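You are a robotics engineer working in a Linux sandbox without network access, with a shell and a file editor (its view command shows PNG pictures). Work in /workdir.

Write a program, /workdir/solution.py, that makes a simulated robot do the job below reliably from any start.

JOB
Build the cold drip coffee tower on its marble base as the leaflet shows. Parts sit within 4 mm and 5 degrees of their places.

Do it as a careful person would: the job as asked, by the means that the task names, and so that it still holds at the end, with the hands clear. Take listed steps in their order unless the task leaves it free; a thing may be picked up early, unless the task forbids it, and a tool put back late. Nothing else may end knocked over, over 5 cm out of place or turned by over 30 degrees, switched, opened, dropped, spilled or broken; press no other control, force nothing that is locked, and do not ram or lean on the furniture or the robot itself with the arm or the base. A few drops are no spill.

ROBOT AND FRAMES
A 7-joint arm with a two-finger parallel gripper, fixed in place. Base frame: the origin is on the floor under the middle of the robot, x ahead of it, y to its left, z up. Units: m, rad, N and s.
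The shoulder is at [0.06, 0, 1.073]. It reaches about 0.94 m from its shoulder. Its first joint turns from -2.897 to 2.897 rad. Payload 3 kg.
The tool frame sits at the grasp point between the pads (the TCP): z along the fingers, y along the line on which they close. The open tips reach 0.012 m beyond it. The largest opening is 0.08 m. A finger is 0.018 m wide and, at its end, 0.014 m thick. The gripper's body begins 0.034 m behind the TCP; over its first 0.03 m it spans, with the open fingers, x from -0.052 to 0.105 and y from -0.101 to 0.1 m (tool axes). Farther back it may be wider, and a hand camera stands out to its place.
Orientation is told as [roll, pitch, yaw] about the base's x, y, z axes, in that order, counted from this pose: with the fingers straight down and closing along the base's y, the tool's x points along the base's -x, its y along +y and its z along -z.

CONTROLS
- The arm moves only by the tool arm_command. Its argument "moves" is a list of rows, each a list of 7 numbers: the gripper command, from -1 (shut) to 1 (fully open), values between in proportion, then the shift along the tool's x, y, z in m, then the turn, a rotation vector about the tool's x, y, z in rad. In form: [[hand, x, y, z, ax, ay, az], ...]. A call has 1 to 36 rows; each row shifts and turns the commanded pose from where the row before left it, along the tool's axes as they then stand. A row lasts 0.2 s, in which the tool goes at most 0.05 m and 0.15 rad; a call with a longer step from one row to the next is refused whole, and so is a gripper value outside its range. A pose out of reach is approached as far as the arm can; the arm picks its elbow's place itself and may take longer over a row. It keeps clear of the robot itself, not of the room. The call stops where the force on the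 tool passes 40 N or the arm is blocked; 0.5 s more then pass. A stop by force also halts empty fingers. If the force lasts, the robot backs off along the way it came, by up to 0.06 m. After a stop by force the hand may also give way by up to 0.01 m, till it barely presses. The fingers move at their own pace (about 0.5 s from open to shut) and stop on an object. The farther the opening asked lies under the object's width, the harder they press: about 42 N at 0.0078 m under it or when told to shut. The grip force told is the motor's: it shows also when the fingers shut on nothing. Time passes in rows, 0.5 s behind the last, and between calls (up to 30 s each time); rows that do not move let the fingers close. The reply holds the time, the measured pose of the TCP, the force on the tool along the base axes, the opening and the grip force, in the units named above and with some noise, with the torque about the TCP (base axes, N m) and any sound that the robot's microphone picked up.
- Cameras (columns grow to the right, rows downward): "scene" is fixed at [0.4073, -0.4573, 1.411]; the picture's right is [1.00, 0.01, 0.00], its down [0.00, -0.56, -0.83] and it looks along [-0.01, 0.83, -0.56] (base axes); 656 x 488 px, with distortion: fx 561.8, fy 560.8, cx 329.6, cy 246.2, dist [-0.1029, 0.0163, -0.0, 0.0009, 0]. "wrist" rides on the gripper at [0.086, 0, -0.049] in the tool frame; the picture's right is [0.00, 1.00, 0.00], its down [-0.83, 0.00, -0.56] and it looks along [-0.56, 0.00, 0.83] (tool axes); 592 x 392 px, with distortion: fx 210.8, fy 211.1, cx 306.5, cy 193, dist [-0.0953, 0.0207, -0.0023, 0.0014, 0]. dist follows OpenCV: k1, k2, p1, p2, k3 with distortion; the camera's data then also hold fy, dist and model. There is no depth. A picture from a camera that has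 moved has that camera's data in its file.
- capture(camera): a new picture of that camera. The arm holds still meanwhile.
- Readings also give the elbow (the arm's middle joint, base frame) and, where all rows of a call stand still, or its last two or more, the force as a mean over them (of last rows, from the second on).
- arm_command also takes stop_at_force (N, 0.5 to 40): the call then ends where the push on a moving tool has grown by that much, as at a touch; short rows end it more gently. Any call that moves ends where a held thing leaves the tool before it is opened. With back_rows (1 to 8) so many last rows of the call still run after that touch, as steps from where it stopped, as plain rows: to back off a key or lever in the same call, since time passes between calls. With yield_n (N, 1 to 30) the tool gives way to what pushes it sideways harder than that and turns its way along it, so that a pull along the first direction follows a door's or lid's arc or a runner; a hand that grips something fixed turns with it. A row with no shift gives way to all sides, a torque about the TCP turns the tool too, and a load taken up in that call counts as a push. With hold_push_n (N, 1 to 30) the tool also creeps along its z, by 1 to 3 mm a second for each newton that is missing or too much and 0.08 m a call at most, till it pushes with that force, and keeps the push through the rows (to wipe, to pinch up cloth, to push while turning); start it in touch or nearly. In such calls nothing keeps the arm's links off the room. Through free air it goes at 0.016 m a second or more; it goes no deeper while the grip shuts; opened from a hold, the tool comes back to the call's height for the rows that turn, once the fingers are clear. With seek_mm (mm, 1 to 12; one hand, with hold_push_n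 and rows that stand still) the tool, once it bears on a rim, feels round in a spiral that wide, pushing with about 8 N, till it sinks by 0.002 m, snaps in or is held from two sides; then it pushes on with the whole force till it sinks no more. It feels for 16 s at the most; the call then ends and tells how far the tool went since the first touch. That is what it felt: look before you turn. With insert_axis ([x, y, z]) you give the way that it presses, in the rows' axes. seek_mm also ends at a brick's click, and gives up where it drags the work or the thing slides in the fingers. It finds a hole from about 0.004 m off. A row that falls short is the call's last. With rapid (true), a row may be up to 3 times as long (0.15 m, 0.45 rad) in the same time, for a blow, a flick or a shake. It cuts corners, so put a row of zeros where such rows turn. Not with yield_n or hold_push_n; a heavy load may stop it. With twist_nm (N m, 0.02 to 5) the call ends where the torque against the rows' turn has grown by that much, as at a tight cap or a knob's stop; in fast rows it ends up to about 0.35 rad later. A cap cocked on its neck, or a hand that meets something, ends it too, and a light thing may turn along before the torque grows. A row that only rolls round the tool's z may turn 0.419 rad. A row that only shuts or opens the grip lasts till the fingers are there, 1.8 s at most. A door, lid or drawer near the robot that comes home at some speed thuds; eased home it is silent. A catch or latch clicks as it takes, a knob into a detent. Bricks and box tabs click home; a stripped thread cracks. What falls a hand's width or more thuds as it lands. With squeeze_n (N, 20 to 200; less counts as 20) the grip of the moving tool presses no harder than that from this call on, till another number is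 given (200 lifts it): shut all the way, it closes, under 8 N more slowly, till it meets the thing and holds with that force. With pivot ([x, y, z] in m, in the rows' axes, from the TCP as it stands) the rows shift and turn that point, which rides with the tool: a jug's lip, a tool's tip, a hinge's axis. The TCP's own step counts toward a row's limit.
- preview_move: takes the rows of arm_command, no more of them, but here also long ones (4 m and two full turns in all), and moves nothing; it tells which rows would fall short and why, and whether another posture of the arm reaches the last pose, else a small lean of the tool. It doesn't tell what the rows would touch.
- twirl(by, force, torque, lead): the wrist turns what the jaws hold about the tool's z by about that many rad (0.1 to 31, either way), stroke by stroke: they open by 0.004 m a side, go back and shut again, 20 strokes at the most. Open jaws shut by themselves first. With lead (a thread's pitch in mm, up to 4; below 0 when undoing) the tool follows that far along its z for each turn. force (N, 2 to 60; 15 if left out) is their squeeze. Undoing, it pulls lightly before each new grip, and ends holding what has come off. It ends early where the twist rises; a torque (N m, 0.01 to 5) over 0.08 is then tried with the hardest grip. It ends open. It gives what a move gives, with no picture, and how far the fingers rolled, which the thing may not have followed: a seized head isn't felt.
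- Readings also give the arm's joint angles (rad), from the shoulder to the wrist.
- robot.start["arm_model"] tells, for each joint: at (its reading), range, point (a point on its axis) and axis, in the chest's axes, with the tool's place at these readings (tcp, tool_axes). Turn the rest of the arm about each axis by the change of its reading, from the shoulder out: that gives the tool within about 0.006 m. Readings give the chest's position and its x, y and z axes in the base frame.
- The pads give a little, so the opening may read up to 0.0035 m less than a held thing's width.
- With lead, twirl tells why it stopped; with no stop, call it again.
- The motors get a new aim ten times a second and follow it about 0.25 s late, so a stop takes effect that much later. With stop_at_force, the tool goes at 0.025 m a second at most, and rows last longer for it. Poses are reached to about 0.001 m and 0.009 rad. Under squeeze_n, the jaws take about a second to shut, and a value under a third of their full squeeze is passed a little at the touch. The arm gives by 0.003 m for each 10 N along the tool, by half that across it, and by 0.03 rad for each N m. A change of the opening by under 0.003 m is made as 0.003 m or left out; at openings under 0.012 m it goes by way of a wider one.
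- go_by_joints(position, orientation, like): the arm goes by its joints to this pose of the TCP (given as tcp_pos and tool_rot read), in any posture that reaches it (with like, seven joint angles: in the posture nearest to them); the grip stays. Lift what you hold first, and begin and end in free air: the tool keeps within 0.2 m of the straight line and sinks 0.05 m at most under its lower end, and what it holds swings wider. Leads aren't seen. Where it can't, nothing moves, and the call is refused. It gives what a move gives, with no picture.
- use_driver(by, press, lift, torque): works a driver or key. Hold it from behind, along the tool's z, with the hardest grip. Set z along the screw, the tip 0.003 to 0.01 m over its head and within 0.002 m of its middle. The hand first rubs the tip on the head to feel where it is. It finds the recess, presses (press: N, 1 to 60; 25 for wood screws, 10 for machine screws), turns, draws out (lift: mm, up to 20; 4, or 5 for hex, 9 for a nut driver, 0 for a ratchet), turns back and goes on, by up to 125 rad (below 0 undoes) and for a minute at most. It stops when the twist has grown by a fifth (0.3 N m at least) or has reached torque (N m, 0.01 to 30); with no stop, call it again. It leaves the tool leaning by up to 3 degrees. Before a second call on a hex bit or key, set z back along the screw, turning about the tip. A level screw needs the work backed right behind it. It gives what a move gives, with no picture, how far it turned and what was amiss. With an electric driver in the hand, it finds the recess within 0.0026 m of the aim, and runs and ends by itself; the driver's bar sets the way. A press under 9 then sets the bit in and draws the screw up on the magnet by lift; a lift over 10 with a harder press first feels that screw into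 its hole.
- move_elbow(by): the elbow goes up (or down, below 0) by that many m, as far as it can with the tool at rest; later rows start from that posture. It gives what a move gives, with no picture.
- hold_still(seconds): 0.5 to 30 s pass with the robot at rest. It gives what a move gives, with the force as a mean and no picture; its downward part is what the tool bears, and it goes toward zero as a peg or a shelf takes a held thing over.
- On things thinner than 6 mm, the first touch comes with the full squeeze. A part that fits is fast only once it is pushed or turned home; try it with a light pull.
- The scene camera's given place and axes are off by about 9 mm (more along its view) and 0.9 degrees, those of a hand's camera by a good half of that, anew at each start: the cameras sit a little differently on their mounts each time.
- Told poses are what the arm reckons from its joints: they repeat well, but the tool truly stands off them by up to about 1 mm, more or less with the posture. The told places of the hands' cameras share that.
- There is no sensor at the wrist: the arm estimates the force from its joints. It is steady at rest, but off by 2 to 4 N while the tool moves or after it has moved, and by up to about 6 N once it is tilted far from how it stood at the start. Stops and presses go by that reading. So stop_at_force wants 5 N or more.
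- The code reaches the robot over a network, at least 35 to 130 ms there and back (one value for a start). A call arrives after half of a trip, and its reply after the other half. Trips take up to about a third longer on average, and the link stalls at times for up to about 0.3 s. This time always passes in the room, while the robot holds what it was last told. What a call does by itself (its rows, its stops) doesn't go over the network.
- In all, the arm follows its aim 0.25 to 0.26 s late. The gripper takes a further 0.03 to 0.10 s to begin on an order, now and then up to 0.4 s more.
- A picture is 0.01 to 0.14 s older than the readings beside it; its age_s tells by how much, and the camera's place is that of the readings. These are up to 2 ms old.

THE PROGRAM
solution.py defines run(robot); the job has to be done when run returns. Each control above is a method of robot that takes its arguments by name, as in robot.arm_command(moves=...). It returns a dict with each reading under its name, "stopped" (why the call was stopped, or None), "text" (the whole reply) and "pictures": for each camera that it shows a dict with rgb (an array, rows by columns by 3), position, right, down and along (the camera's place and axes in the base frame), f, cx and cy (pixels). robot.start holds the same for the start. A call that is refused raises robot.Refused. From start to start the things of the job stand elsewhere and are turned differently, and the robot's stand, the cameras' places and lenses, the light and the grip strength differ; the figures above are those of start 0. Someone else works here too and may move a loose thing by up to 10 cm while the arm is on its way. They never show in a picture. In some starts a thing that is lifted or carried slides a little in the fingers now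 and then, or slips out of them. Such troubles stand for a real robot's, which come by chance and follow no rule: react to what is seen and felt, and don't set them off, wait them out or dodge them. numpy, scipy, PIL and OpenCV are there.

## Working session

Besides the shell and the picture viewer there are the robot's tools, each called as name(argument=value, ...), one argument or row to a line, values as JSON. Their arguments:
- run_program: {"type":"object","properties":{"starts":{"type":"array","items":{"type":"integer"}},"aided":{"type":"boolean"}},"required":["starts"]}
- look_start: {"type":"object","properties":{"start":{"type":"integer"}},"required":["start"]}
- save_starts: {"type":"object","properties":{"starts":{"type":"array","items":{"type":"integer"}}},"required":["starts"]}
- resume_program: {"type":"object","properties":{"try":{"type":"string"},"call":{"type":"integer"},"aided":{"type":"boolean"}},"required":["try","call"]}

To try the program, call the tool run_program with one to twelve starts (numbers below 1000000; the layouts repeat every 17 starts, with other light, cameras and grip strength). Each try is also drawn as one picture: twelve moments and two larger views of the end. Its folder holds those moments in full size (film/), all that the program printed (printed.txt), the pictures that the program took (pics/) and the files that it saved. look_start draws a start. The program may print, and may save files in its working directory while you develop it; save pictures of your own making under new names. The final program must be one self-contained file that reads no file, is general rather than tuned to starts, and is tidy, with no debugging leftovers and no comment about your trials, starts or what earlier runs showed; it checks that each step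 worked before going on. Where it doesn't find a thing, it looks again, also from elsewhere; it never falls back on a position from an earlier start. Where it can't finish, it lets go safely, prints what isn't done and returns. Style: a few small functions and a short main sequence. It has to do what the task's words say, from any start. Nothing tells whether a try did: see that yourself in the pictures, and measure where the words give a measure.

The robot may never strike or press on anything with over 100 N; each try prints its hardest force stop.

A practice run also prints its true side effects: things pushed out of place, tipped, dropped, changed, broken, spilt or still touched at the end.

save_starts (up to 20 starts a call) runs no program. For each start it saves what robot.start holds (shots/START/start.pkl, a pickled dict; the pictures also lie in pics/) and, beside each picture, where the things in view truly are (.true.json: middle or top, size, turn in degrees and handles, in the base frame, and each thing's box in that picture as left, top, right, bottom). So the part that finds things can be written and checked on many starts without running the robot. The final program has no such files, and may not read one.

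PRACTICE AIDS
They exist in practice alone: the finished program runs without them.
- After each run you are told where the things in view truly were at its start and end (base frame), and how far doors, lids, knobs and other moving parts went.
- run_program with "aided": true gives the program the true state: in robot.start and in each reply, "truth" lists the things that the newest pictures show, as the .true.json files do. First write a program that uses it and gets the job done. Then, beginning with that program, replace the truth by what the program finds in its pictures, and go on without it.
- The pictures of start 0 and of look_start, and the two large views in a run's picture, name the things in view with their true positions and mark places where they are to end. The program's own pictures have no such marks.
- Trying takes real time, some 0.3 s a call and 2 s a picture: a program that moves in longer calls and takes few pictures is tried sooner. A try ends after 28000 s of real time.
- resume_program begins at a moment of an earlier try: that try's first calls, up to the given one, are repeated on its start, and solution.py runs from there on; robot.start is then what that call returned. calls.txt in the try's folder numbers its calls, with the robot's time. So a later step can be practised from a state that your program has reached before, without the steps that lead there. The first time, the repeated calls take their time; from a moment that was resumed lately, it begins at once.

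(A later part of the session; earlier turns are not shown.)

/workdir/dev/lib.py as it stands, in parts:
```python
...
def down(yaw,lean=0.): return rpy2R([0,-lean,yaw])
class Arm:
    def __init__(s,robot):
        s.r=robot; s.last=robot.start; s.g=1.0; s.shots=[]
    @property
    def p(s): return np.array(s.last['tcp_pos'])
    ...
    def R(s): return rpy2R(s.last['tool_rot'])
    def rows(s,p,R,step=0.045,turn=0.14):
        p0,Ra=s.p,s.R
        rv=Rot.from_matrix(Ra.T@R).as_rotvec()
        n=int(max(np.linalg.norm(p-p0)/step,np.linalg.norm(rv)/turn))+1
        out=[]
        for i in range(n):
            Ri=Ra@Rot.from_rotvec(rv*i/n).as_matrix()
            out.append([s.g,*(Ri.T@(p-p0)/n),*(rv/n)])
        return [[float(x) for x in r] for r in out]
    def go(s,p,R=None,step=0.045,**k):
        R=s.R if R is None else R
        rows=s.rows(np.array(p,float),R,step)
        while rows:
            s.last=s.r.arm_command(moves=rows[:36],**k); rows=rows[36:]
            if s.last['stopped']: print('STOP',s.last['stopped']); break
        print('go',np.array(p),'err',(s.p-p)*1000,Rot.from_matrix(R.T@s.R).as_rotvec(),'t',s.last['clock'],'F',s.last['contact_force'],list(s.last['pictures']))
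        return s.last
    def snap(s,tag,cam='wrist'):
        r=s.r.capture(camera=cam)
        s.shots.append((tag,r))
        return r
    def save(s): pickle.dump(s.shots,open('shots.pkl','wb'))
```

```bash
cd /workdir; head -42 runs/004_start2/printed.txt; python3 -c "
import cv2,numpy as np,pickle
s=pickle.load(open('runs/004_start2/shots.pkl','rb'))
ims=[cv2.resize(r['pictures']['wrist']['rgb'][220:380,130:470,::-1],None,fx=3,fy=3,interpolation=cv2.INTER_CUBIC) for t,r in s[:4]]
cv2.imwrite('tmp/a.png',np.vstack([np.hstack(ims[:2]),np.hstack(ims[2:])]))
ims=[r['pictures']['wrist']['rgb'][:,:,::-1] for t,r in s[6:]]
cv2.imwrite('tmp/b.png',np.vstack([np.hstack(ims[:3]),np.hstack(ims[3:6]),np.hstack(ims[6:])]))
"
```

```text
go [0.5 0.1 1. ] err [-0.2  0.9  0. ] [0.002 0.    0.002] t 1.9 F [-0.1, -0.8, 0.4] []
[1, 0, 0, 0, 0, 0, 0] 1 [0.4998, 0.1004, 1.0001] [0.0, 0.0, -0.002] [-0.1, -0.7, 0.4] 2.6 0.08
[1, 0, 0, 0, 0, 0, 0] 1 [0.4998, 0.1004, 1.0001] [0.0, 0.0, -0.002] [-0.2, -0.7, 0.4] 3.4 0.08
[1, 0, 0, 0, 0, 0, 0] 1 [0.4998, 0.1002, 1.0001] [0.0, 0.0, -0.002] [-0.1, -0.6, 0.4] 4.1 0.08
[1, 0, 0, 0, 0, 0, 0] 5 [0.4998, 0.1003, 1.0001] [0.0, 0.0, -0.002] [-0.1, -0.7, 0.3] 5.7 0.08
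[1, 0.0003, 0, 0, 0, 0, 0] 1 [0.4998, 0.1003, 1.0001] [0.0, 0.0, -0.002] [-0.1, -0.7, 0.4] 6.4 0.08
[1, 0.0003, 0, 0, 0, 0, 0] 1 [0.4998, 0.1003, 1.0001] [0.0, 0.0, -0.002] [-0.1, -0.7, 0.3] 7.1 0.08
[1, 0.0003, 0, 0, 0, 0, 0] 1 [0.4988, 0.1007, 1.0004] [0.0, 0.0, -0.002] [0.2, -0.8, 0.5] 7.9 0.08
[1, 0.0003, 0, 0, 0, 0, 0] 1 [0.4988, 0.1007, 1.0003] [0.0, 0.0, -0.002] [0.0, -0.7, 0.5] 8.6 0.08
[1, 0.0003, 0, 0, 0, 0, 0] 1 [0.4988, 0.1007, 1.0003] [0.0, 0.0, -0.002] [0.1, -0.8, 0.5] 9.3 0.08
[1, 0.0003, 0, 0, 0, 0, 0] 1 [0.4988, 0.1007, 1.0003] [0.0, 0.0, -0.002] [0.1, -0.7, 0.5] 10.1 0.08
[1, -0.0003, 0, 0, 0, 0, 0] 1 [0.4988, 0.1007, 1.0003] [0.0, 0.0, -0.002] [0.1, -0.9, 0.6] 10.8 0.08
[1, -0.0003, 0, 0, 0, 0, 0] 1 [0.4988, 0.1007, 1.0003] [0.0, 0.0, -0.002] [0.0, -0.8, 0.5] 11.6 0.08
[1, -0.0003, 0, 0, 0, 0, 0] 1 [0.4988, 0.1007, 1.0003] [0.0, 0.0, -0.002] [0.0, -0.8, 0.5] 12.3 0.08
[1, -0.0003, 0, 0, 0, 0, 0] 1 [0.4998, 0.1001, 1.0001] [0.0, 0.0, -0.002] [0.1, 0.5, -0.3] 13.0 0.08
[1, -0.0003, 0, 0, 0, 0, 0] 1 [0.4998, 0.1002, 1.0002] [0.0, 0.0, -0.002] [0.0, 0.5, -0.3] 13.8 0.08
[1, -0.0003, 0, 0, 0, 0, 0] 1 [0.4998, 0.1001, 1.0002] [0.0, 0.0, -0.002] [0.0, 0.6, -0.4] 14.5 0.08
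[1, 0, 0.001, 0, 0, 0, 0] 1 [0.5002, 0.1011, 1.0002] [0.0, 0.0, -0.002] [-0.3, 0.1, 0.0] 15.3 0.08
[1, 0, 0.001, 0, 0, 0, 0] 1 [0.4998, 0.1025, 1.0006] [0.0, 0.0, -0.002] [0.5, -1.2, -1.0] 16.0 0.08
[1, 0, 0.001, 0, 0, 0, 0] 1 [0.5002, 0.1034, 1.0003] [0.0, 0.0, -0.002] [0.7, -1.3, -0.4] 16.7 0.08
[1, 0, 0.001, 0, 0, 0, 0] 1 [0.4998, 0.1048, 1.0002] [0.0, 0.0, -0.002] [0.4, -1.2, 0.0] 17.5 0.08
[1, 0, -0.001, 0, 0, 0, 0] 1 [0.5003, 0.1032, 1.0002] [0.0, 0.0, -0.002] [1.2, 0.1, 0.4] 18.2 0.08
[1, 0, -0.001, 0, 0, 0, 0] 1 [0.4997, 0.1024, 1.0002] [0.0, 0.0, -0.002] [0.6, -0.1, -0.8] 19.0 0.08
[1, 0, -0.001, 0, 0, 0, 0] 1 [0.5003, 0.1009, 1.0003] [0.0, 0.0, -0.002] [0.6, 0.5, 0.0] 19.7 0.08
[1, 0, -0.001, 0, 0, 0, 0] 1 [0.4997, 0.1002, 1.0003] [0.0, 0.0, -0.002] [0.1, 0.0, 0.3] 20.4 0.08
[1, 0, 0, 0.04, 0, 0, 0] 1 [0.5001, 0.1002, 0.9601] [0.0, 0.002, -0.002] [0.0, -0.5, 0.0] 21.2 0.08
[1, 0, 0, -0.04, 0, 0, 0] 1 [0.5001, 0.0999, 1.0012] [0.0, -0.002, -0.002] [0.9, -0.1, -0.1] 21.9 0.08
[1, 0, 0, 0.04, 0, 0, 0] 1 [0.4994, 0.1, 0.9603] [0.0, 0.002, -0.002] [0.4, -0.8, -0.8] 22.7 0.08
[1, 0, 0, -0.04, 0, 0, 0] 1 [0.4998, 0.1003, 1.0006] [0.0, 0.0, -0.002] [-0.2, 0.4, -0.7] 23.6 0.08
[1, 0, 0, 0.04, 0, 0, 0] 1 [0.5003, 0.1001, 0.9602] [0.0, 0.002, -0.002] [2.2, -0.3, 0.5] 24.3 0.08
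[1, 0, 0, -0.04, 0, 0, 0] 1 [0.4997, 0.1, 1.0007] [0.0, -0.002, 0.0] [0.4, 0.2, -1.4] 25.0 0.08
[1, 0, 0, 0.004, 0, 0, 0] 10 [0.4997, 0.1002, 0.9599] [0.0, 0.002, -0.002] [0.2, -0.8, 0.5] 27.6 0.08
[1, 0, 0, -0.004, 0, 0, 0] 10 [0.4996, 0.1006, 1.0004] [0.0, 0.0, -0.002] [1.1, 0.0, -1.1] 30.1 0.08
[1, 0, 0, 0.004, 0, 0, 0] 10 [0.5002, 0.1004, 0.9606] [0.0, 0.002, -0.002] [-0.9, 0.2, 1.3] 32.6 0.08
[1, 0, 0, -0.004, 0, 0, 0] 10 [0.4998, 0.1006, 1.0007] [0.0, 0.0, -0.002] [-0.6, 0.6, -0.8] 35.2 0.08
[1, 0, 0, 0.004, 0, 0, 0] 10 [0.5, 0.1007, 0.9601] [0.0, 0.002, -0.002] [0.6, 0.0, 0.8] 37.9 0.08
[1, 0, 0, -0.004, 0, 0, 0] 10 [0.4998, 0.1006, 1.0007] [0.0, 0.0, -0.002] [1.2, 0.5, -0.3] 40.5 0.08
[1, 0, 0, 0, 0.002, 0, 0] 1 [0.4998, 0.1006, 1.0004] [0.0, 0.0, -0.002] [1.3, 0.5, -0.3] 41.2 0.08
[1, 0, 0, 0, 0.002, 0, 0] 1 [0.4998, 0.1006, 1.0004] [0.0, 0.0, -0.002] [1.3, 0.6, -0.4] 42.0 0.08
[1, 0, 0, 0, 0.002, 0, 0] 1 [0.4998, 0.1006, 1.0005] [0.0, 0.0, -0.002] [1.2, 0.6, -0.4] 42.7 0.08
[1, 0, 0, 0, 0.002, 0, 0] 1 [0.4997, 0.1007, 1.0003] [-0.007, 0.005, -0.002] [0.5, 0.4, -0.8] 43.4 0.08
[1, 0, 0, 0, 0, 0, 0.002] 1 [0.4999, 0.1007, 1.0005] [-0.007, 0.004, -0.002] [0.5, 0.3, -0.6] 44.2 0.08
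```

View /workdir/tmp/a.png

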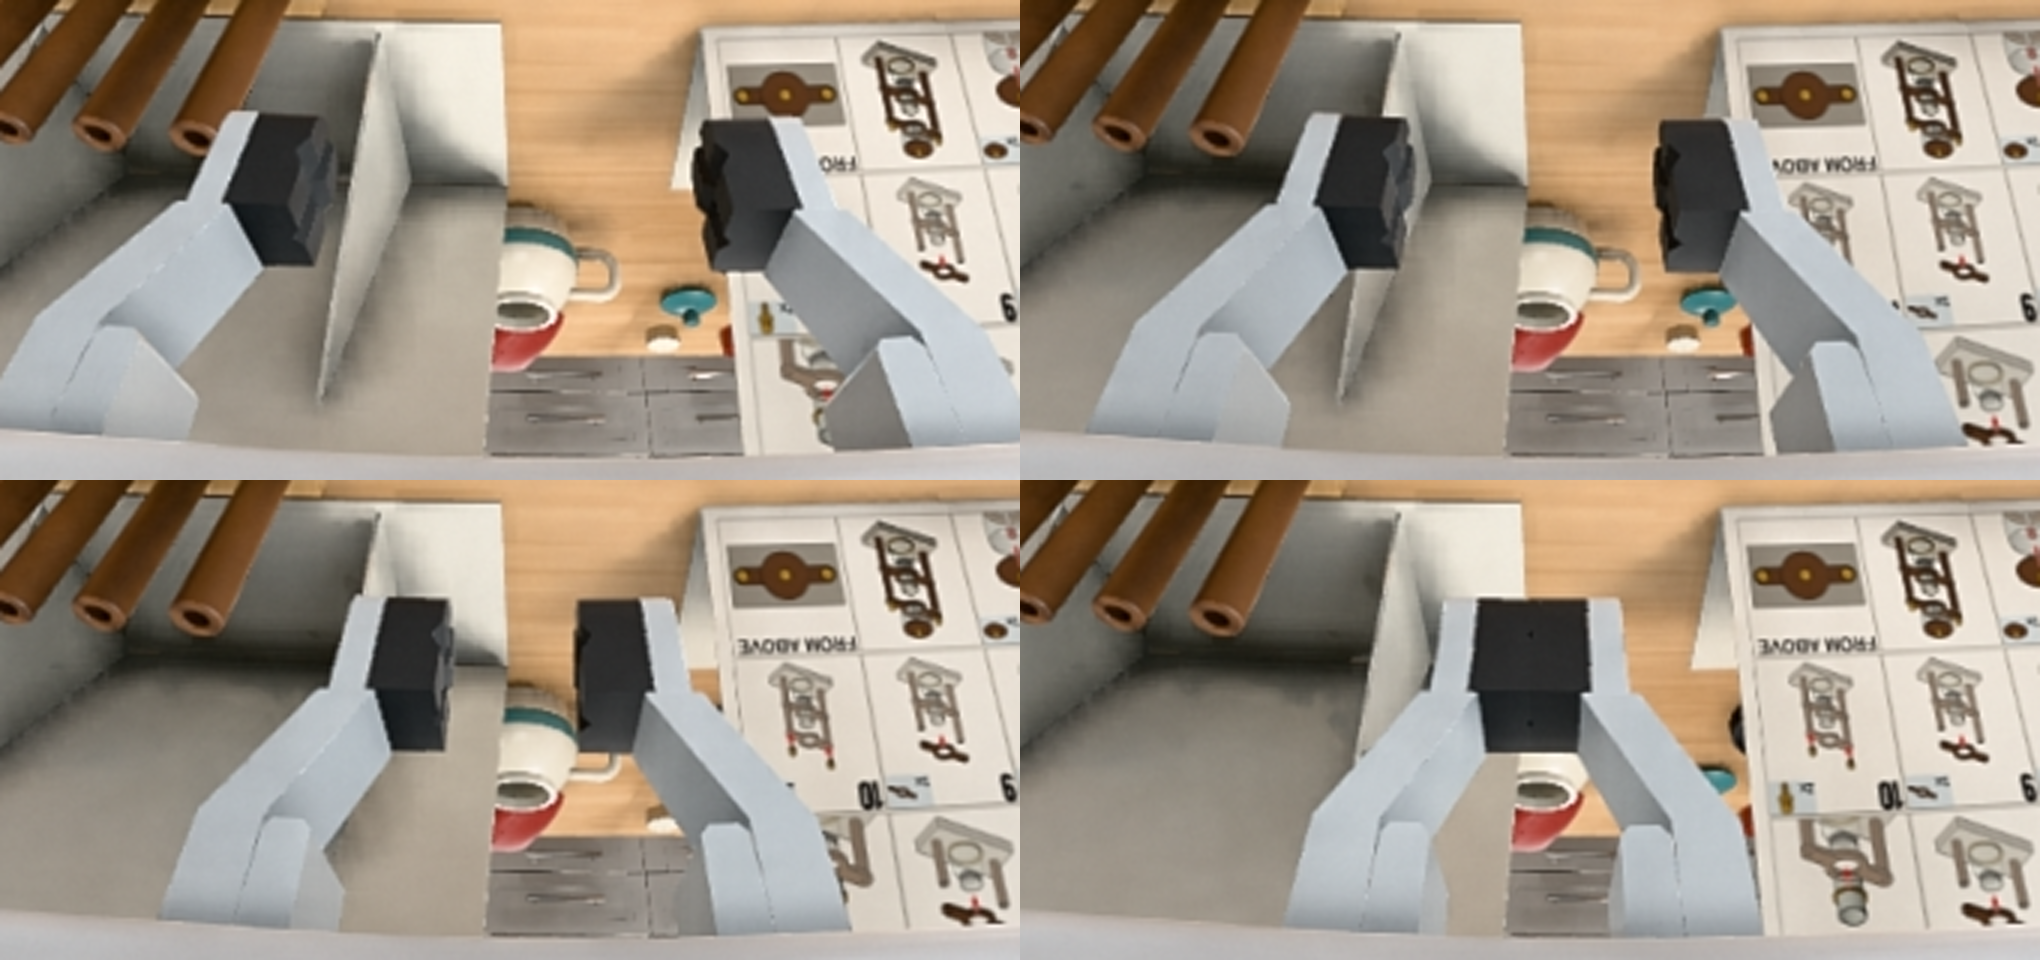

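View /workdir/tmp/b.png

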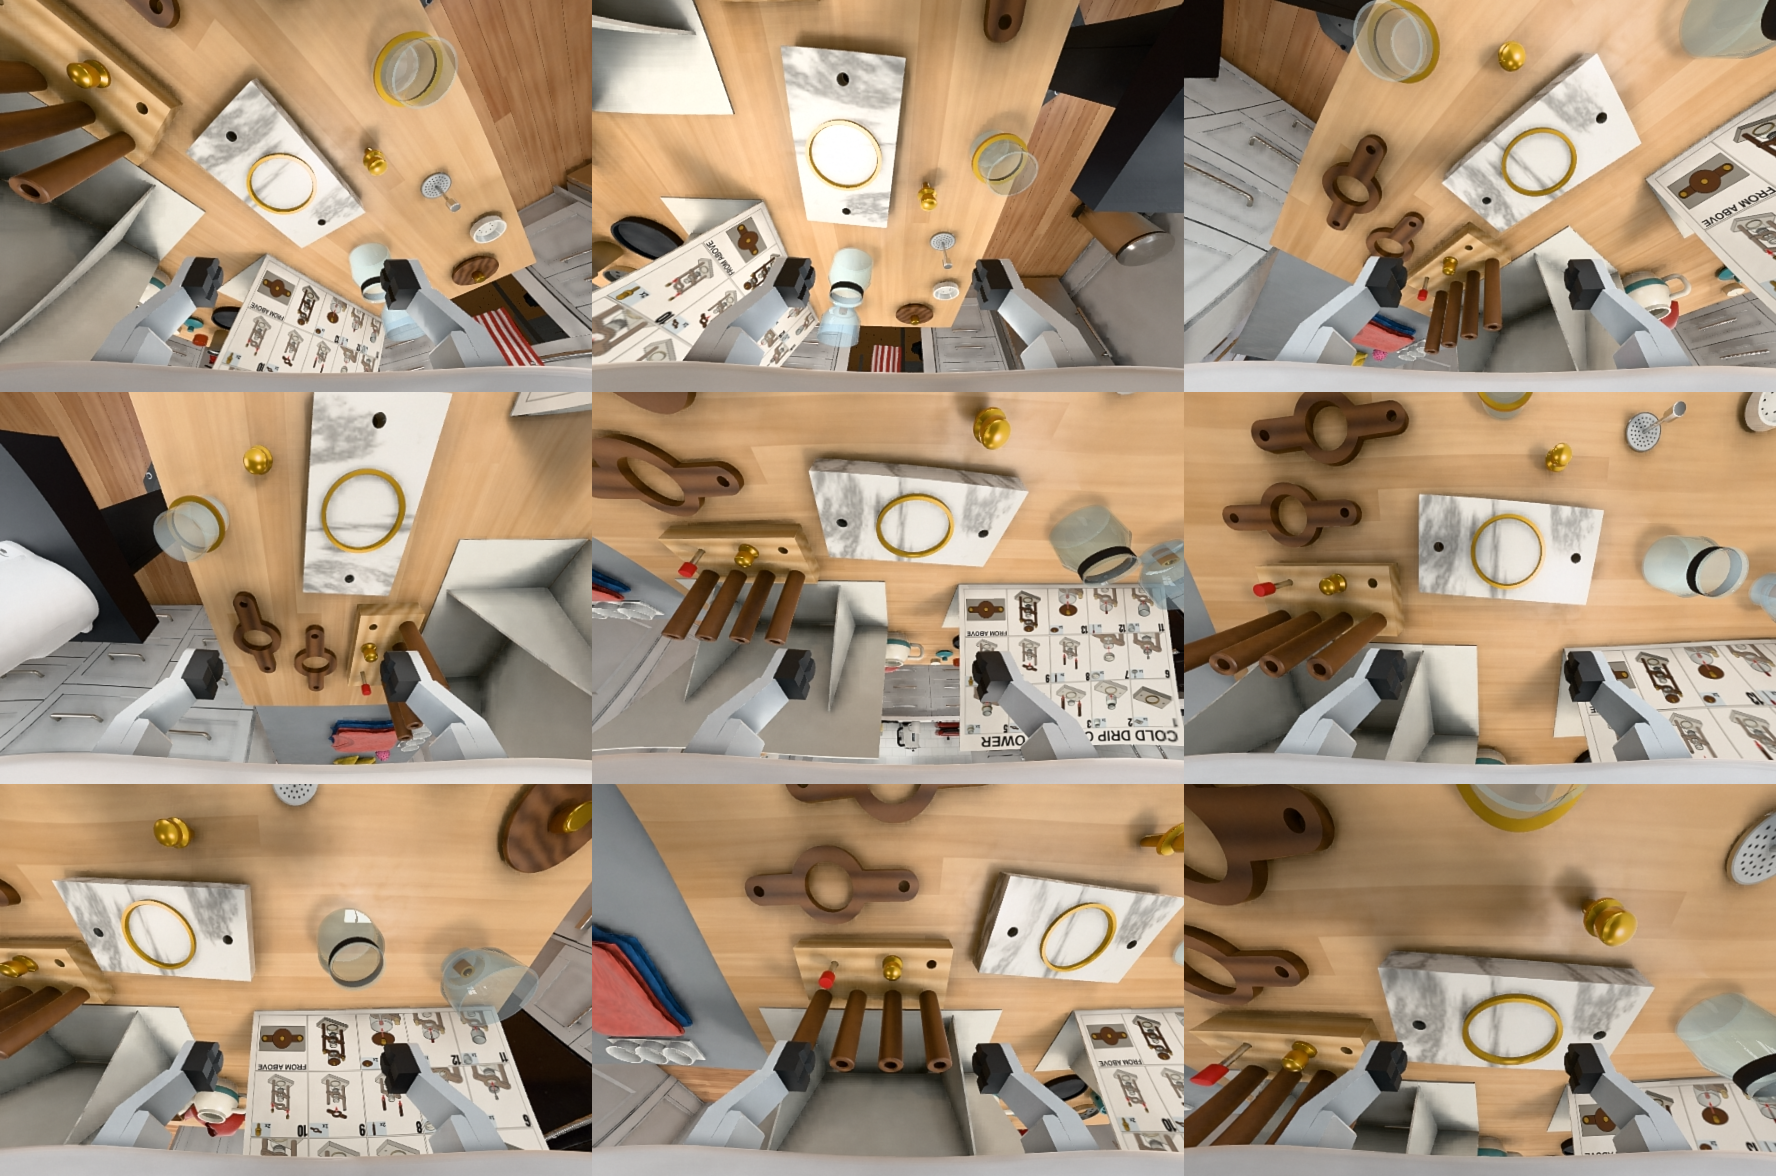

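```bash
cd /workdir; python3 - <<'EOF'
s=open('dev/lib.py').read()
s=s.replace("s.shots=[]\n","s.shots=[]; s.cp,s.cR=s.p,s.R\n")
s=s.replace("p0,Ra=s.p,s.R","p0,Ra=s.cp,s.cR")
s=s.replace("R=s.R if R is None else R\n","R=s.cR if R is None else R\n")
s=s.replace("        print('go',","        s.cp,s.cR=(s.p,s.R) if s.last['stopped'] else (np.array(p,float),R)\n        print('go',")
open('dev/lib.py','w').write(s)
EOF
cat > solution.py <<'EOF'
import sys,os
sys.path.insert(0,'/workdir/dev')
from lib import *
def run(robot):
    a=Arm(robot)
    T={}
    for t in robot.start['truth']: T.setdefault(t['name'].split()[-1],[]).append(np.array(t['centre']))
    a.go([0.5,0.1,1.0],down(0))
    for n,i,z,views in (('shelf',0,0.82,((0,0,0),(0,0,1.0))),('needle',0,0.85,((0.02,0,0),(0.06,0.4,0),(0.03,0,-1.0))),('finial',1,0.85,((0.03,0,0),)),('post',0,0.905,((0,0,0),(0,0,-1.0))),
                        ('base',0,0.83,((0,0,0),(0,0,1.0),(0,0,-1.0))),('finial',0,0.83,((0,0,0),(0.07,0.5,-1.5))),('cup',0,0.85,((0,0,0),(0.06,0.5,0),(-0.05,0,0))),('disc',0,0.83,((0,0,0),(0.06,0.5,0))),('dish',0,0.79,((0,0,0),(0.04,0.3,0))),('lid',0,0.80,((0,0,0.5),(0.07,0.4,0.5))),('carafe',0,0.85,((0,0,0),(0.07,0.5,0),(-0.05,0,0))),('bowl',0,0.86,((0,0,0.6),(0.07,0.5,0.6),(-0.02,0,0.6)))):
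        c=T[n][i]
        for back,lean,yaw in views:
            p=np.array([c[0]-back*np.cos(yaw),c[1]-back*np.sin(yaw),z])
            a.go([*a.cp[:2],0.95]); a.go([*p[:2],0.95],down(yaw,lean)); a.go(p,stop_at_force=8); a.snap(n)
    a.go([*a.cp[:2],0.95])
    a.save()
EOF
```

```text
(no output)
```

run_program(
  starts=[2],
  aided=true,
)

```text
start 2: the program ran to its end; ended at 230 s after 114 calls; force stops 0; side effects: none; picture: runs/005_start2/film.png
truly, at the start (base frame, m): marble tower base middle [0.563, 0.122, 0.758], turned -94.0 degrees; walnut post middle [0.657, -0.055, 0.81], turned -90.0 degrees; walnut post middle [0.657, -0.105, 0.81], turned -90.0 degrees; walnut post middle [0.657, -0.155, 0.81], turned -90.0 degrees; walnut post middle [0.657, -0.205, 0.81], turned -90.0 degrees; walnut ring shelf middle [0.513, -0.177, 0.746], turned -89.0 degrees; brass finial middle [0.457, 0.176, 0.766], turned -62.0 degrees; walnut ring shelf middle [0.408, -0.104, 0.746], turned -85.0 degrees; brass finial middle [0.603, -0.105, 0.768], turned -90.0 degrees; small glass carafe middle [0.577, 0.354, 0.781], turned 77.0 degrees; glass grounds cup middle [0.378, 0.116, 0.776], turned -145.0 degrees; steel filter disc middle [0.413, 0.291, 0.768], turned -94.0 degrees; white drip dish middle [0.383, 0.439, 0.749], turned 166.0 degrees; glass water bowl middle [0.617, 0.529, 0.782], turned -146.0 degrees; red valve needle middle [0.603, -0.18, 0.775], turned -90.0 degrees; walnut tower lid middle [0.442, 0.558, 0.756], turned -81.0 degrees
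truly, at the end (base frame, m): marble tower base middle [0.563, 0.122, 0.758], turned -94.0 degrees; walnut post middle [0.657, -0.055, 0.81], turned -90.0 degrees; walnut post middle [0.657, -0.105, 0.81], turned -90.0 degrees; walnut post middle [0.657, -0.155, 0.81], turned -90.0 degrees; walnut post middle [0.657, -0.205, 0.81], turned -90.0 degrees; walnut ring shelf middle [0.513, -0.177, 0.746], turned -89.0 degrees; walnut ring shelf middle [0.408, -0.104, 0.746], turned -85.0 degrees; brass finial middle [0.603, -0.105, 0.768], turned -90.0 degrees; small glass carafe middle [0.577, 0.354, 0.781], turned 77.0 degrees; steel filter disc middle [0.413, 0.291, 0.768], turned -94.0 degrees; white drip dish middle [0.383, 0.439, 0.749], turned 166.0 degrees; glass water bowl middle [0.617, 0.529, 0.782], turned -146.0 degrees; red valve needle middle [0.603, -0.18, 0.775], turned -90.0 degrees; walnut tower lid middle [0.442, 0.558, 0.756], turned -81.0 degrees; coffee tower leaflet middle [0.803, 0.426, 0.873], turned -89.0 degrees; teapot warmer middle [1.01, 0.485, 0.763], turned 90.0 degrees
1] []
go [0.442 0.558 0.95 ] err [48.7  0.7 68.7] [-0.1123  0.2065 -0.0012] t 168.2 F [0.2, 0.1, 1.3] []
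go [0.442 0.558 0.8  ] err [13.4  0.5 73. ] [-0.1125  0.2064  0.0008] t 174.8 F [0.7, 0.2, 1.0] []
go [0.442 0.558 0.95 ] err [47.8  1.  70.1] [-0.1105  0.2044  0.0005] t 176.2 F [-0.2, 0.9, 0.0] []
go [0.3806 0.5244 0.95  ] err [49.6308  0.8598 82.9   ] [-0.1061  0.2021  0.0395] t 177.5 F [0.6, -0.7, -0.1] []
go [0.3806 0.5244 0.8   ] err [15.0308  0.8598 87.7   ] [-0.1061  0.2021  0.0395] t 184.0 F [0.3, -1.3, 0.9] []
go [0.3806 0.5244 0.95  ] err [49.4308  1.1598 82.7   ] [-0.1061  0.2021  0.0395] t 186.2 F [-0.4, 0.5, 0.5] []
go [0.577 0.354 0.95 ] err [44.   2.1 37.1] [0.    0.239 0.   ] t 187.9 F [-0.4, 0.8, 0.0] []
go [0.577 0.354 0.85 ] err [21.2  1.3 39.8] [0.0018 0.237  0.0018] t 193.2 F [1.0, 0.1, 0.2] []
go [0.577 0.354 0.95 ] err [43.9  1.1 37.8] [ 0.002   0.237  -0.0002] t 194.4 F [0.1, -0.8, -0.3] []
go [0.507 0.354 0.95 ] err [45.5  0.6 54.1] [-0.002   0.24    0.0002] t 195.9 F [0.2, 0.0, -0.5] []
go [0.507 0.354 0.85 ] err [23.1  1.  56.4] [0.   0.24 0.  ] t 200.5 F [-0.2, -0.5, 0.7] []
go [0.507 0.354 0.95 ] err [47.   0.6 54.2] [0.    0.242 0.   ] t 201.7 F [0.1, 1.7, -1.2] []
go [0.627 0.354 0.95 ] err [43.1  1.7 26.3] [0.0036 0.234  0.0025] t 203.0 F [0.1, 0.6, 0.1] []
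go [0.627 0.354 0.85 ] err [19.6  0.4 28.7] [0.0016 0.234  0.0028] t 207.5 F [0.7, -0.3, 0.4] []
go [0.627 0.354 0.95 ] err [43.   0.9 26.3] [0.0036 0.234  0.0025] t 208.7 F [-0.1, -0.2, -0.9] []
go [0.617 0.529 0.95 ] err [ 46.9 -74.5  28.4] [-0.1101  0.2065  0.254 ] t 210.4 F [0.3, -1.7, -0.5] []
go [0.617 0.529 0.86 ] err [ 26.5 -74.2  30.4] [-0.1084  0.2098  0.2539] t 214.5 F [1.1, 0.0, 0.5] []
go [0.617 0.529 0.95 ] err [ 46.8 -74.   27.7] [-0.1078  0.2048  0.2538] t 215.7 F [1.7, 1.1, 0.0] []
go [0.5592 0.4895 0.95  ] err [ 41.1735 -58.875   42.9   ] [0.0259 0.2056 0.2786] t 217.3 F [1.2, -0.6, -1.2] []
go [0.5592 0.4895 0.86  ] err [ 19.8735 -58.675   45.2   ] [0.0268 0.2079 0.2767] t 221.4 F [0.7, 0.0, -0.2] []
go [0.5592 0.4895 0.95  ] err [ 41.0735 -59.375   43.3   ] [0.0265 0.2099 0.2769] t 222.4 F [-0.7, 0.5, -1.2] []
go [0.6335 0.5403 0.95  ] err [ 40.6933 -82.4928  25.2   ] [-0.1044  0.1576  0.2554] t 224.1 F [-0.8, 0.2, 0.4] []
go [0.6335 0.5403 0.86  ] err [ 23.6933 -81.5928  26.    ] [-0.1044  0.1576  0.2554] t 228.2 F [2.0, 0.2, -0.2] []
go [0.6335 0.5403 0.95  ] err [ 40.6933 -82.6928  24.3   ] [-0.105   0.1626  0.2555] t 230.1 F [1.3, 1.1, 1.0] []
```

```bash
cd /workdir; awk '{ if (NR>1) print }' runs/005_start2/printed.txt | cut -c1-130 | sed -n '30,62p'
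```

```text
go [0.563 0.122 0.83 ] err [0.7 0.3 0. ] [ 0.004 -0.     0.   ] t 77.2 F [-0.1, 1.7, 0.6] []
go [0.563 0.122 0.95 ] err [-0.3  0.6  1.1] [ 0.004 -0.002  0.   ] t 78.4 F [-0.3, -1.7, -2.0] []
go [0.563 0.122 0.95 ] err [0.9 0.5 0.6] [ 0.002 -0.002  0.003] t 81.9 F [0.3, -1.3, 0.1] []
go [0.563 0.122 0.83 ] err [ 0.4  0.4 -0.2] [ 0.002 -0.002 -0.002] t 87.3 F [0.9, 0.9, 0.9] []
go [0.563 0.122 0.95 ] err [0.3 0.3 0.9] [ 0.002 -0.002 -0.002] t 88.5 F [-0.5, -0.2, -0.7] []
go [0.457 0.176 0.95 ] err [0.1 0.5 0.5] [-0.004 -0.003 -0.004] t 90.6 F [1.5, 0.1, -1.3] []
go [0.457 0.176 0.83 ] err [0.4 0.8 0.8] [-0.003 -0.002 -0.   ] t 95.9 F [-0.1, -0.1, -0.9] []
go [0.457 0.176 0.95 ] err [-0.2  0.1  0.4] [-0.005 -0.002  0.002] t 97.1 F [0.4, -0.8, -2.1] []
go [0.452  0.2458 0.95  ] err [ 0.9516 -0.0246  0.    ] [ 0.0054 -0.004   0.0026] t 101.7 F [0.5, -0.7, -0.6] []
go [0.452  0.2458 0.83  ] err [-0.0484  0.2754  0.    ] [ 0.004  -0.003  -0.0017] t 107.1 F [-0.3, 0.4, 0.4] []
go [0.452  0.2458 0.95  ] err [0.0516 0.4754 0.7   ] [ 0.0021  0.001  -0.0035] t 108.2 F [0.1, -1.8, -2.1] []
go [0.378 0.116 0.95 ] err [-0.1  0.1  0.3] [-0.004  0.    -0.003] t 111.4 F [0.2, -1.3, 0.2] []
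go [0.378 0.116 0.85 ] err [0.3 0.2 0.7] [-0.002  0.    -0.002] t 115.9 F [0.3, -1.1, 2.1] []
go [0.378 0.116 0.95 ] err [0.3 0.6 0.7] [-0.004 -0.002 -0.002] t 117.1 F [0.3, -0.6, -1.8] []
go [0.318 0.116 0.95 ] err [28.4  0.4  0.5] [-0.0025  0.233   0.0042] t 120.6 F [1.9, -0.2, 0.1] []
go [0.318 0.116 0.85 ] err [ 28.4   0.4 100.3] [-0.0032  0.233   0.0023] t 121.3 F [1.9, -0.3, 0.0] []
go [0.318 0.116 0.95 ] err [51.7  0.9 97.9] [-0.0042  0.235   0.0024] t 122.7 F [0.4, -0.1, -1.4] []
go [0.428 0.116 0.95 ] err [48.4 -0.1 72.4] [-0.0026  0.234  -0.0026] t 124.0 F [-0.5, -1.1, 0.2] []
go [0.428 0.116 0.85 ] err [25.1  0.2 74.8] [-0.0028  0.229  -0.0016] t 128.6 F [0.7, -0.9, 0.3] []
go [0.428 0.116 0.95 ] err [48.5 -0.4 72.5] [ 0.0002  0.236  -0.002 ] t 129.7 F [0.2, -0.1, -1.4] []
go [0.413 0.291 0.95 ] err [49.  -0.4 76. ] [ 0.0002  0.237  -0.002 ] t 131.8 F [-0.5, 0.2, 0.8] []
go [0.413 0.291 0.83 ] err [21.4  0.9 79. ] [ 0.0002  0.237  -0.002 ] t 137.9 F [0.6, -0.5, 0.6] []
go [0.413 0.291 0.95 ] err [49.7 -0.3 76.2] [0.    0.236 0.   ] t 139.1 F [0.6, -1.4, -0.2] []
go [0.353 0.291 0.95 ] err [50.8 -0.5 89.9] [-0.0031  0.23    0.0052] t 140.4 F [1.0, -1.0, -0.1] []
go [0.353 0.291 0.83 ] err [22.4  0.  93.4] [-0.0019  0.233   0.0031] t 145.8 F [0.6, 0.6, 0.0] []
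go [0.353 0.291 0.95 ] err [50.5  0.  89.9] [-0.0029  0.235   0.0033] t 147.0 F [1.3, -0.8, 0.0] []
go [0.383 0.439 0.95 ] err [50.2  1.4 83.1] [ 0.001   0.229  -0.0001] t 148.6 F [-1.1, -0.7, -0.2] []
go [0.383 0.439 0.79 ] err [13.   0.4 87.4] [0.0016 0.232  0.0028] t 155.5 F [-0.4, -0.4, -0.1] []
go [0.383 0.439 0.95 ] err [50.1 -0.2 83.6] [0.0016 0.232  0.0028] t 157.0 F [0.0, -0.4, 0.8] []
go [0.343 0.439 0.95 ] err [50.9  0.8 92.3] [-0.0004  0.23   -0.002 ] t 158.2 F [0.5, 1.2, 0.5] []
go [0.343 0.439 0.79 ] err [14.1  0.6 97. ] [-0.0024  0.232  -0.0017] t 165.1 F [-1.1, -0.3, -0.1] []
go [0.343 0.439 0.95 ] err [51.1 -0.1 92.7] [-0.0004  0.232  -0.002 ] t 166.5 F [0.6, -1.2, -1.1] []
go [0.442 0.558 0.95 ] err [48.7  0.7 68.7] [-0.1123  0.2065 -0.0012] t 168.2 F [0.2, 0.1, 1.3] []
```

```bash
cd /workdir; python3 - <<'EOF'
s=open('dev/lib.py').read()
s=s.replace("if s.last['stopped'] else (np","if s.last['stopped'] or np.linalg.norm(s.p-p)>0.003 or Rot.from_matrix(R.T@s.R).magnitude()>0.02 else (np")
s=s.replace("        print('go',","        if np.linalg.norm(s.p-p)>0.003: print(s.last['text'],'go',")
open('dev/lib.py','w').write(s)
EOF
cat > solution.py <<'EOF'
import sys,os
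sys.path.insert(0,'/workdir/dev')
from lib import *
def run(robot):
    a=Arm(robot)
    T={}
    for t in robot.start['truth']: T.setdefault(t['name'].split()[-1],[]).append(np.array(t['centre']))
    a.go([0.5,0.1,1.0],down(0))
    for n,i,z,views in (('cup',0,0.85,((0,0,0),(0.06,0.5,-1.5),(-0.05,0,0))),('disc',0,0.83,((0,0,0),(0.06,0.4,0))),('dish',0,0.79,((0,0,0),(0.04,0.3,0))),('lid',0,0.80,((0,0,0.5),(0.07,0.4,0.5))),('carafe',0,0.85,((0,0,0),(0.07,0.5,0),(-0.05,0,0))),('bowl',0,0.86,((0,0,0.6),(0.07,0.5,0.6),(-0.02,0,0.6)))):
        c=T[n][i]
        for back,lean,yaw in views:
            p=np.array([c[0]-back*np.cos(yaw),c[1]-back*np.sin(yaw),z])
            a.go([*a.cp[:2],0.9]); a.go([*p[:2],0.9],down(yaw,lean)); a.go(p,stop_at_force=8); a.snap(n)
    a.go([*a.cp[:2],0.95])
    a.save()
EOF
```

```text
(no output)
```

run_program(
  starts=[2],
  aided=true,
)

```text
start 2: the program ran to its end; ended at 92 s after 62 calls; force stops 0; side effects: none; picture: runs/006_start2/film.png
truly, at the start (base frame, m): marble tower base middle [0.563, 0.122, 0.758], turned -94.0 degrees; walnut post middle [0.657, -0.055, 0.81], turned -90.0 degrees; walnut post middle [0.657, -0.105, 0.81], turned -90.0 degrees; walnut post middle [0.657, -0.155, 0.81], turned -90.0 degrees; walnut post middle [0.657, -0.205, 0.81], turned -90.0 degrees; walnut ring shelf middle [0.513, -0.177, 0.746], turned -89.0 degrees; brass finial middle [0.457, 0.176, 0.766], turned -62.0 degrees; walnut ring shelf middle [0.408, -0.104, 0.746], turned -85.0 degrees; brass finial middle [0.603, -0.105, 0.768], turned -90.0 degrees; small glass carafe middle [0.577, 0.354, 0.781], turned 77.0 degrees; glass grounds cup middle [0.378, 0.116, 0.776], turned -145.0 degrees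; steel filter disc middle [0.413, 0.291, 0.768], turned -94.0 degrees; white drip dish middle [0.383, 0.439, 0.749], turned 166.0 degrees; glass water bowl middle [0.617, 0.529, 0.782], turned -146.0 degrees; red valve needle middle [0.603, -0.18, 0.775], turned -90.0 degrees; walnut tower lid middle [0.442, 0.558, 0.756], turned -81.0 degrees
truly, at the end (base frame, m): marble tower base middle [0.563, 0.122, 0.758], turned -94.0 degrees; walnut post middle [0.657, -0.055, 0.81], turned -90.0 degrees; walnut post middle [0.657, -0.105, 0.81], turned -90.0 degrees; walnut post middle [0.657, -0.155, 0.81], turned -90.0 degrees; walnut post middle [0.657, -0.205, 0.81], turned -90.0 degrees; walnut ring shelf middle [0.513, -0.177, 0.746], turned -89.0 degrees; brass finial middle [0.457, 0.176, 0.766], turned -62.0 degrees; walnut ring shelf middle [0.408, -0.104, 0.746], turned -85.0 degrees; brass finial middle [0.603, -0.105, 0.768], turned -90.0 degrees; small glass carafe middle [0.577, 0.354, 0.781], turned 77.0 degrees; white drip dish middle [0.383, 0.439, 0.749], turned 166.0 degrees; glass water bowl middle [0.617, 0.529, 0.782], turned -146.0 degrees; red valve needle middle [0.603, -0.18, 0.775], turned -90.0 degrees; walnut tower lid middle [0.442, 0.558, 0.756], turned -81.0 degrees; coffee tower leaflet middle [0.803, 0.426, 0.873], turned -89.0 degrees; teapot warmer middle [1.01, 0.485, 0.763], turned 90.0 degrees
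```

```bash
cd /workdir; cat > dev/vis.py <<'EOF'
import numpy as np, cv2, pickle
from scipy.spatial.transform import Rotation as Rot
from scipy.optimize import least_squares
np.set_printoptions(precision=4,suppress=True,linewidth=200)
class V:
    def __init__(s,pic,cal=np.zeros(6)):
        s.pic=pic; s.rgb=pic['rgb']
        R=np.array([pic['right'],pic['down'],pic['along']]).T
        s.R0=Rot.from_matrix(R).as_matrix(); s.c0=np.array(pic['position'],float)
        s.K=np.array([[pic['f'],0,pic['cx']],[0,pic['fy'],pic['cy']],[0,0,1.]]); s.d=np.array(pic['dist'],float)
        s.set(cal)
    def set(s,cal):
        s.R=s.R0@Rot.from_rotvec(cal[3:6]).as_matrix(); s.c=s.c0+s.R0@cal[:3]
    def proj(s,P):
        q=(np.asarray(P)-s.c)@s.R; z=np.maximum(q[...,2],1e-3); x=q[...,0]/z;y=q[...,1]/z
        r=x*x+y*y;k1,k2,p1,p2,k3=s.d;g=1+k1*r+k2*r*r
        return np.stack([s.K[0,0]*(x*g+2*p1*x*y+p2*(r+2*x*x))+s.K[0,2],s.K[1,1]*(y*g+p1*(r+2*y*y)+2*p2*x*y)+s.K[1,2]],-1)
    def norm(s,uv):
        return cv2.undistortPointsIter(np.asarray(uv,float).reshape(-1,1,2),s.K,s.d,None,None,(3,50,1e-9)).reshape(-1,2)
    def ray(s,uv):
        n=s.norm(uv); d=np.c_[n,np.ones(len(n))]@s.R.T; return d/np.linalg.norm(d,axis=1)[:,None]
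    def hit(s,uv,z):
        d=s.ray(uv); return s.c+d*((z-s.c[2])/d[:,2])[:,None]
    def warp(s,P):
        m=s.proj(P).astype(np.float32); return cv2.remap(s.rgb,m[...,0],m[...,1],cv2.INTER_CUBIC)
    def ortho(s,c,z,half,res):
        g=np.arange(-half,half+res/2,res); X,Y=np.meshgrid(c[0]+g,c[1]-g)
        return s.warp(np.stack([X,Y,X*0+z],-1))
def load(run):
    return [(t,r['pictures']['wrist']) for t,r in pickle.load(open(f'/workdir/runs/{run}/shots.pkl','rb'))]
EOF
cat > dev/ba.py <<'EOF'
from vis import *
S=[p for t,p in load('004_start2') if t=='cal']+[p for t,p in load('005_start2')[:13]]+[p for t,p in load('006_start2')]
Vs=[V(p) for p in S]
sift=cv2.SIFT_create(contrastThreshold=0.02)
F=[]
for v in Vs:
    g=cv2.cvtColor(v.rgb,cv2.COLOR_RGB2GRAY); m=np.zeros_like(g); m[:250]=255
    k,d=sift.detectAndCompute(g,m); F.append((v.norm([x.pt for x in k])-0.25/211,d))
M=[]
bf=cv2.BFMatcher()
for i in range(len(Vs)):
    for j in range(i):
        if np.linalg.norm(Vs[i].c-Vs[j].c)<0.03: continue
        for a,b in bf.knnMatch(F[i][1],F[j][1],k=2):
            if a.distance<0.7*b.distance: M.append((i,j,*F[i][0][a.queryIdx],*F[j][0][a.trainIdx]))
M=np.array(M); I,J=M[:,0].astype(int),M[:,1].astype(int)
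def res(cal,I,J,M):
    for v in Vs: v.set(cal)
    R=np.array([v.R for v in Vs]); C=np.array([v.c for v in Vs])
    a=np.einsum('nij,nj->ni',R[I],np.c_[M[:,2:4],np.ones(len(M))]); b=np.einsum('nij,nj->ni',R[J],np.c_[M[:,4:6],np.ones(len(M))])
    t=C[I]-C[J]; na=np.cross(t,b); nb=np.cross(t,a)
    ga=np.einsum('nij,ni->nj',R[I],na)[:,:2]; gb=np.einsum('nij,ni->nj',R[J],nb)[:,:2]
    return 211*(a*na).sum(1)/np.sqrt((ga**2).sum(1)+(gb**2).sum(1))
r=res(np.zeros(6),I,J,M); k=abs(r)<10; print(len(M),k.sum())
x=np.zeros(6)
for sc in (3,1,0.4):
    x=least_squares(res,x,args=(I[k],J[k],M[k]),loss='cauchy',f_scale=sc,x_scale=0.001).x; r=res(x,I,J,M); print(x*1000,np.median(abs(r[k])),(abs(r)<1).sum())
np.save('cal2.npy',x)
EOF
cd dev; python3 ba.py
```

```text
6908 3316
[ 2.295   0.6443 -2.9713 -5.1148  1.0462 -6.7552] 0.3246919145996203 2598
[ 2.677   0.5262 -2.9157 -5.5384 -0.2034 -7.2865] 0.3146194698362361 2610
[ 2.7319  0.4752 -2.8826 -5.6822 -0.2838 -7.3746] 0.3146225727733812 2606
```

```bash
cd /workdir/dev; cat > mer.py <<'EOF'
from vis import *
import sys,json
cal=np.load('cal2.npy')
T={}
for t in json.load(open('../shots/2/pics/000_scene.true.json'))['things']: T.setdefault(t['name'].split()[-1],[]).append(np.array(t['centre']))
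S=load('005_start2')[:13]+load('006_start2')
def mer(v,c,half=0.055,z0=0.725,z1=0.845,res=0.0002):
    d=c[:2]-v.c[:2]; d/=np.linalg.norm(d); e=np.array([d[1],-d[0]])
    A,Z=np.meshgrid(np.arange(-half,half,res),np.arange(z1,z0,-res))
    im=v.warp(np.stack([c[0]+A*e[0],c[1]+A*e[1],Z],-1))[...,::-1].copy()
    for z in np.arange(0.74,z1,0.01):
        y=int((z1-z)/res); cv2.line(im,(0,y),(25,y),(255,0,0),1); cv2.line(im,(int(half/res)-4,y),(int(half/res)+4,y),(255,0,0),1); cv2.putText(im,f'{(z-0.74)*1000:.0f}',(26,y+4),0,0.4,(255,0,0),1)
    for a in np.arange(-0.05,0.051,0.01):
        x=int((a+half)/res); cv2.line(im,(x,0),(x,12),(255,0,0),1)
    return im
if __name__=='__main__':
    for i,(t,p) in enumerate(S): print(i,t,p['position'])
    L=[mer(V(S[i][1],cal),T[n][k]) for i,n,k in ((3,'needle',0),(12,'finial',0),(14,'cup',0),(17,'disc',0),(19,'dish',0),(21,'lid',0),(23,'carafe',0),(26,'bowl',0))]
    cv2.imwrite('../tmp/a.png',np.vstack([np.hstack(L[:4]),np.hstack(L[4:])]))
EOF
python3 mer.py
```

```text
0 shelf [ 0.4279 -0.1771  0.8673]
1 shelf [ 0.4677 -0.2495  0.8675]
2 needle [ 0.498  -0.1803  0.8975]
3 needle [ 0.4457 -0.1796  0.8601]
4 needle [ 0.5413 -0.082   0.8976]
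5 finial [ 0.4878 -0.105   0.8978]
6 post [ 0.5713 -0.0547  0.9524]
7 post [0.6111 0.0177 0.9522]
8 base [0.4778 0.1216 0.8774]
9 base [0.5173 0.0498 0.8771]
10 base [0.5173 0.195  0.8769]
11 finial [0.3719 0.1766 0.8776]
12 finial [0.4452 0.3446 0.8297]
13 cup [0.2922 0.1165 0.897 ]
14 cup [0.3663 0.2747 0.8504]
15 cup [0.3418 0.1165 0.8973]
16 disc [0.3266 0.2916 0.8779]
17 disc [0.2546 0.292  0.8408]
18 dish [0.2965 0.4394 0.8377]
19 dish [0.2466 0.439  0.8102]
20 lid [0.3661 0.5172 0.8478]
21 lid [0.2947 0.4772 0.8104]
22 carafe [0.491  0.3545 0.8968]
23 carafe [0.408  0.3547 0.8505]
24 carafe [0.5408 0.3545 0.8972]
25 bowl [0.5453 0.4814 0.9079]
26 bowl [0.4778 0.4342 0.8604]
27 bowl [0.5616 0.4924 0.907 ]
```

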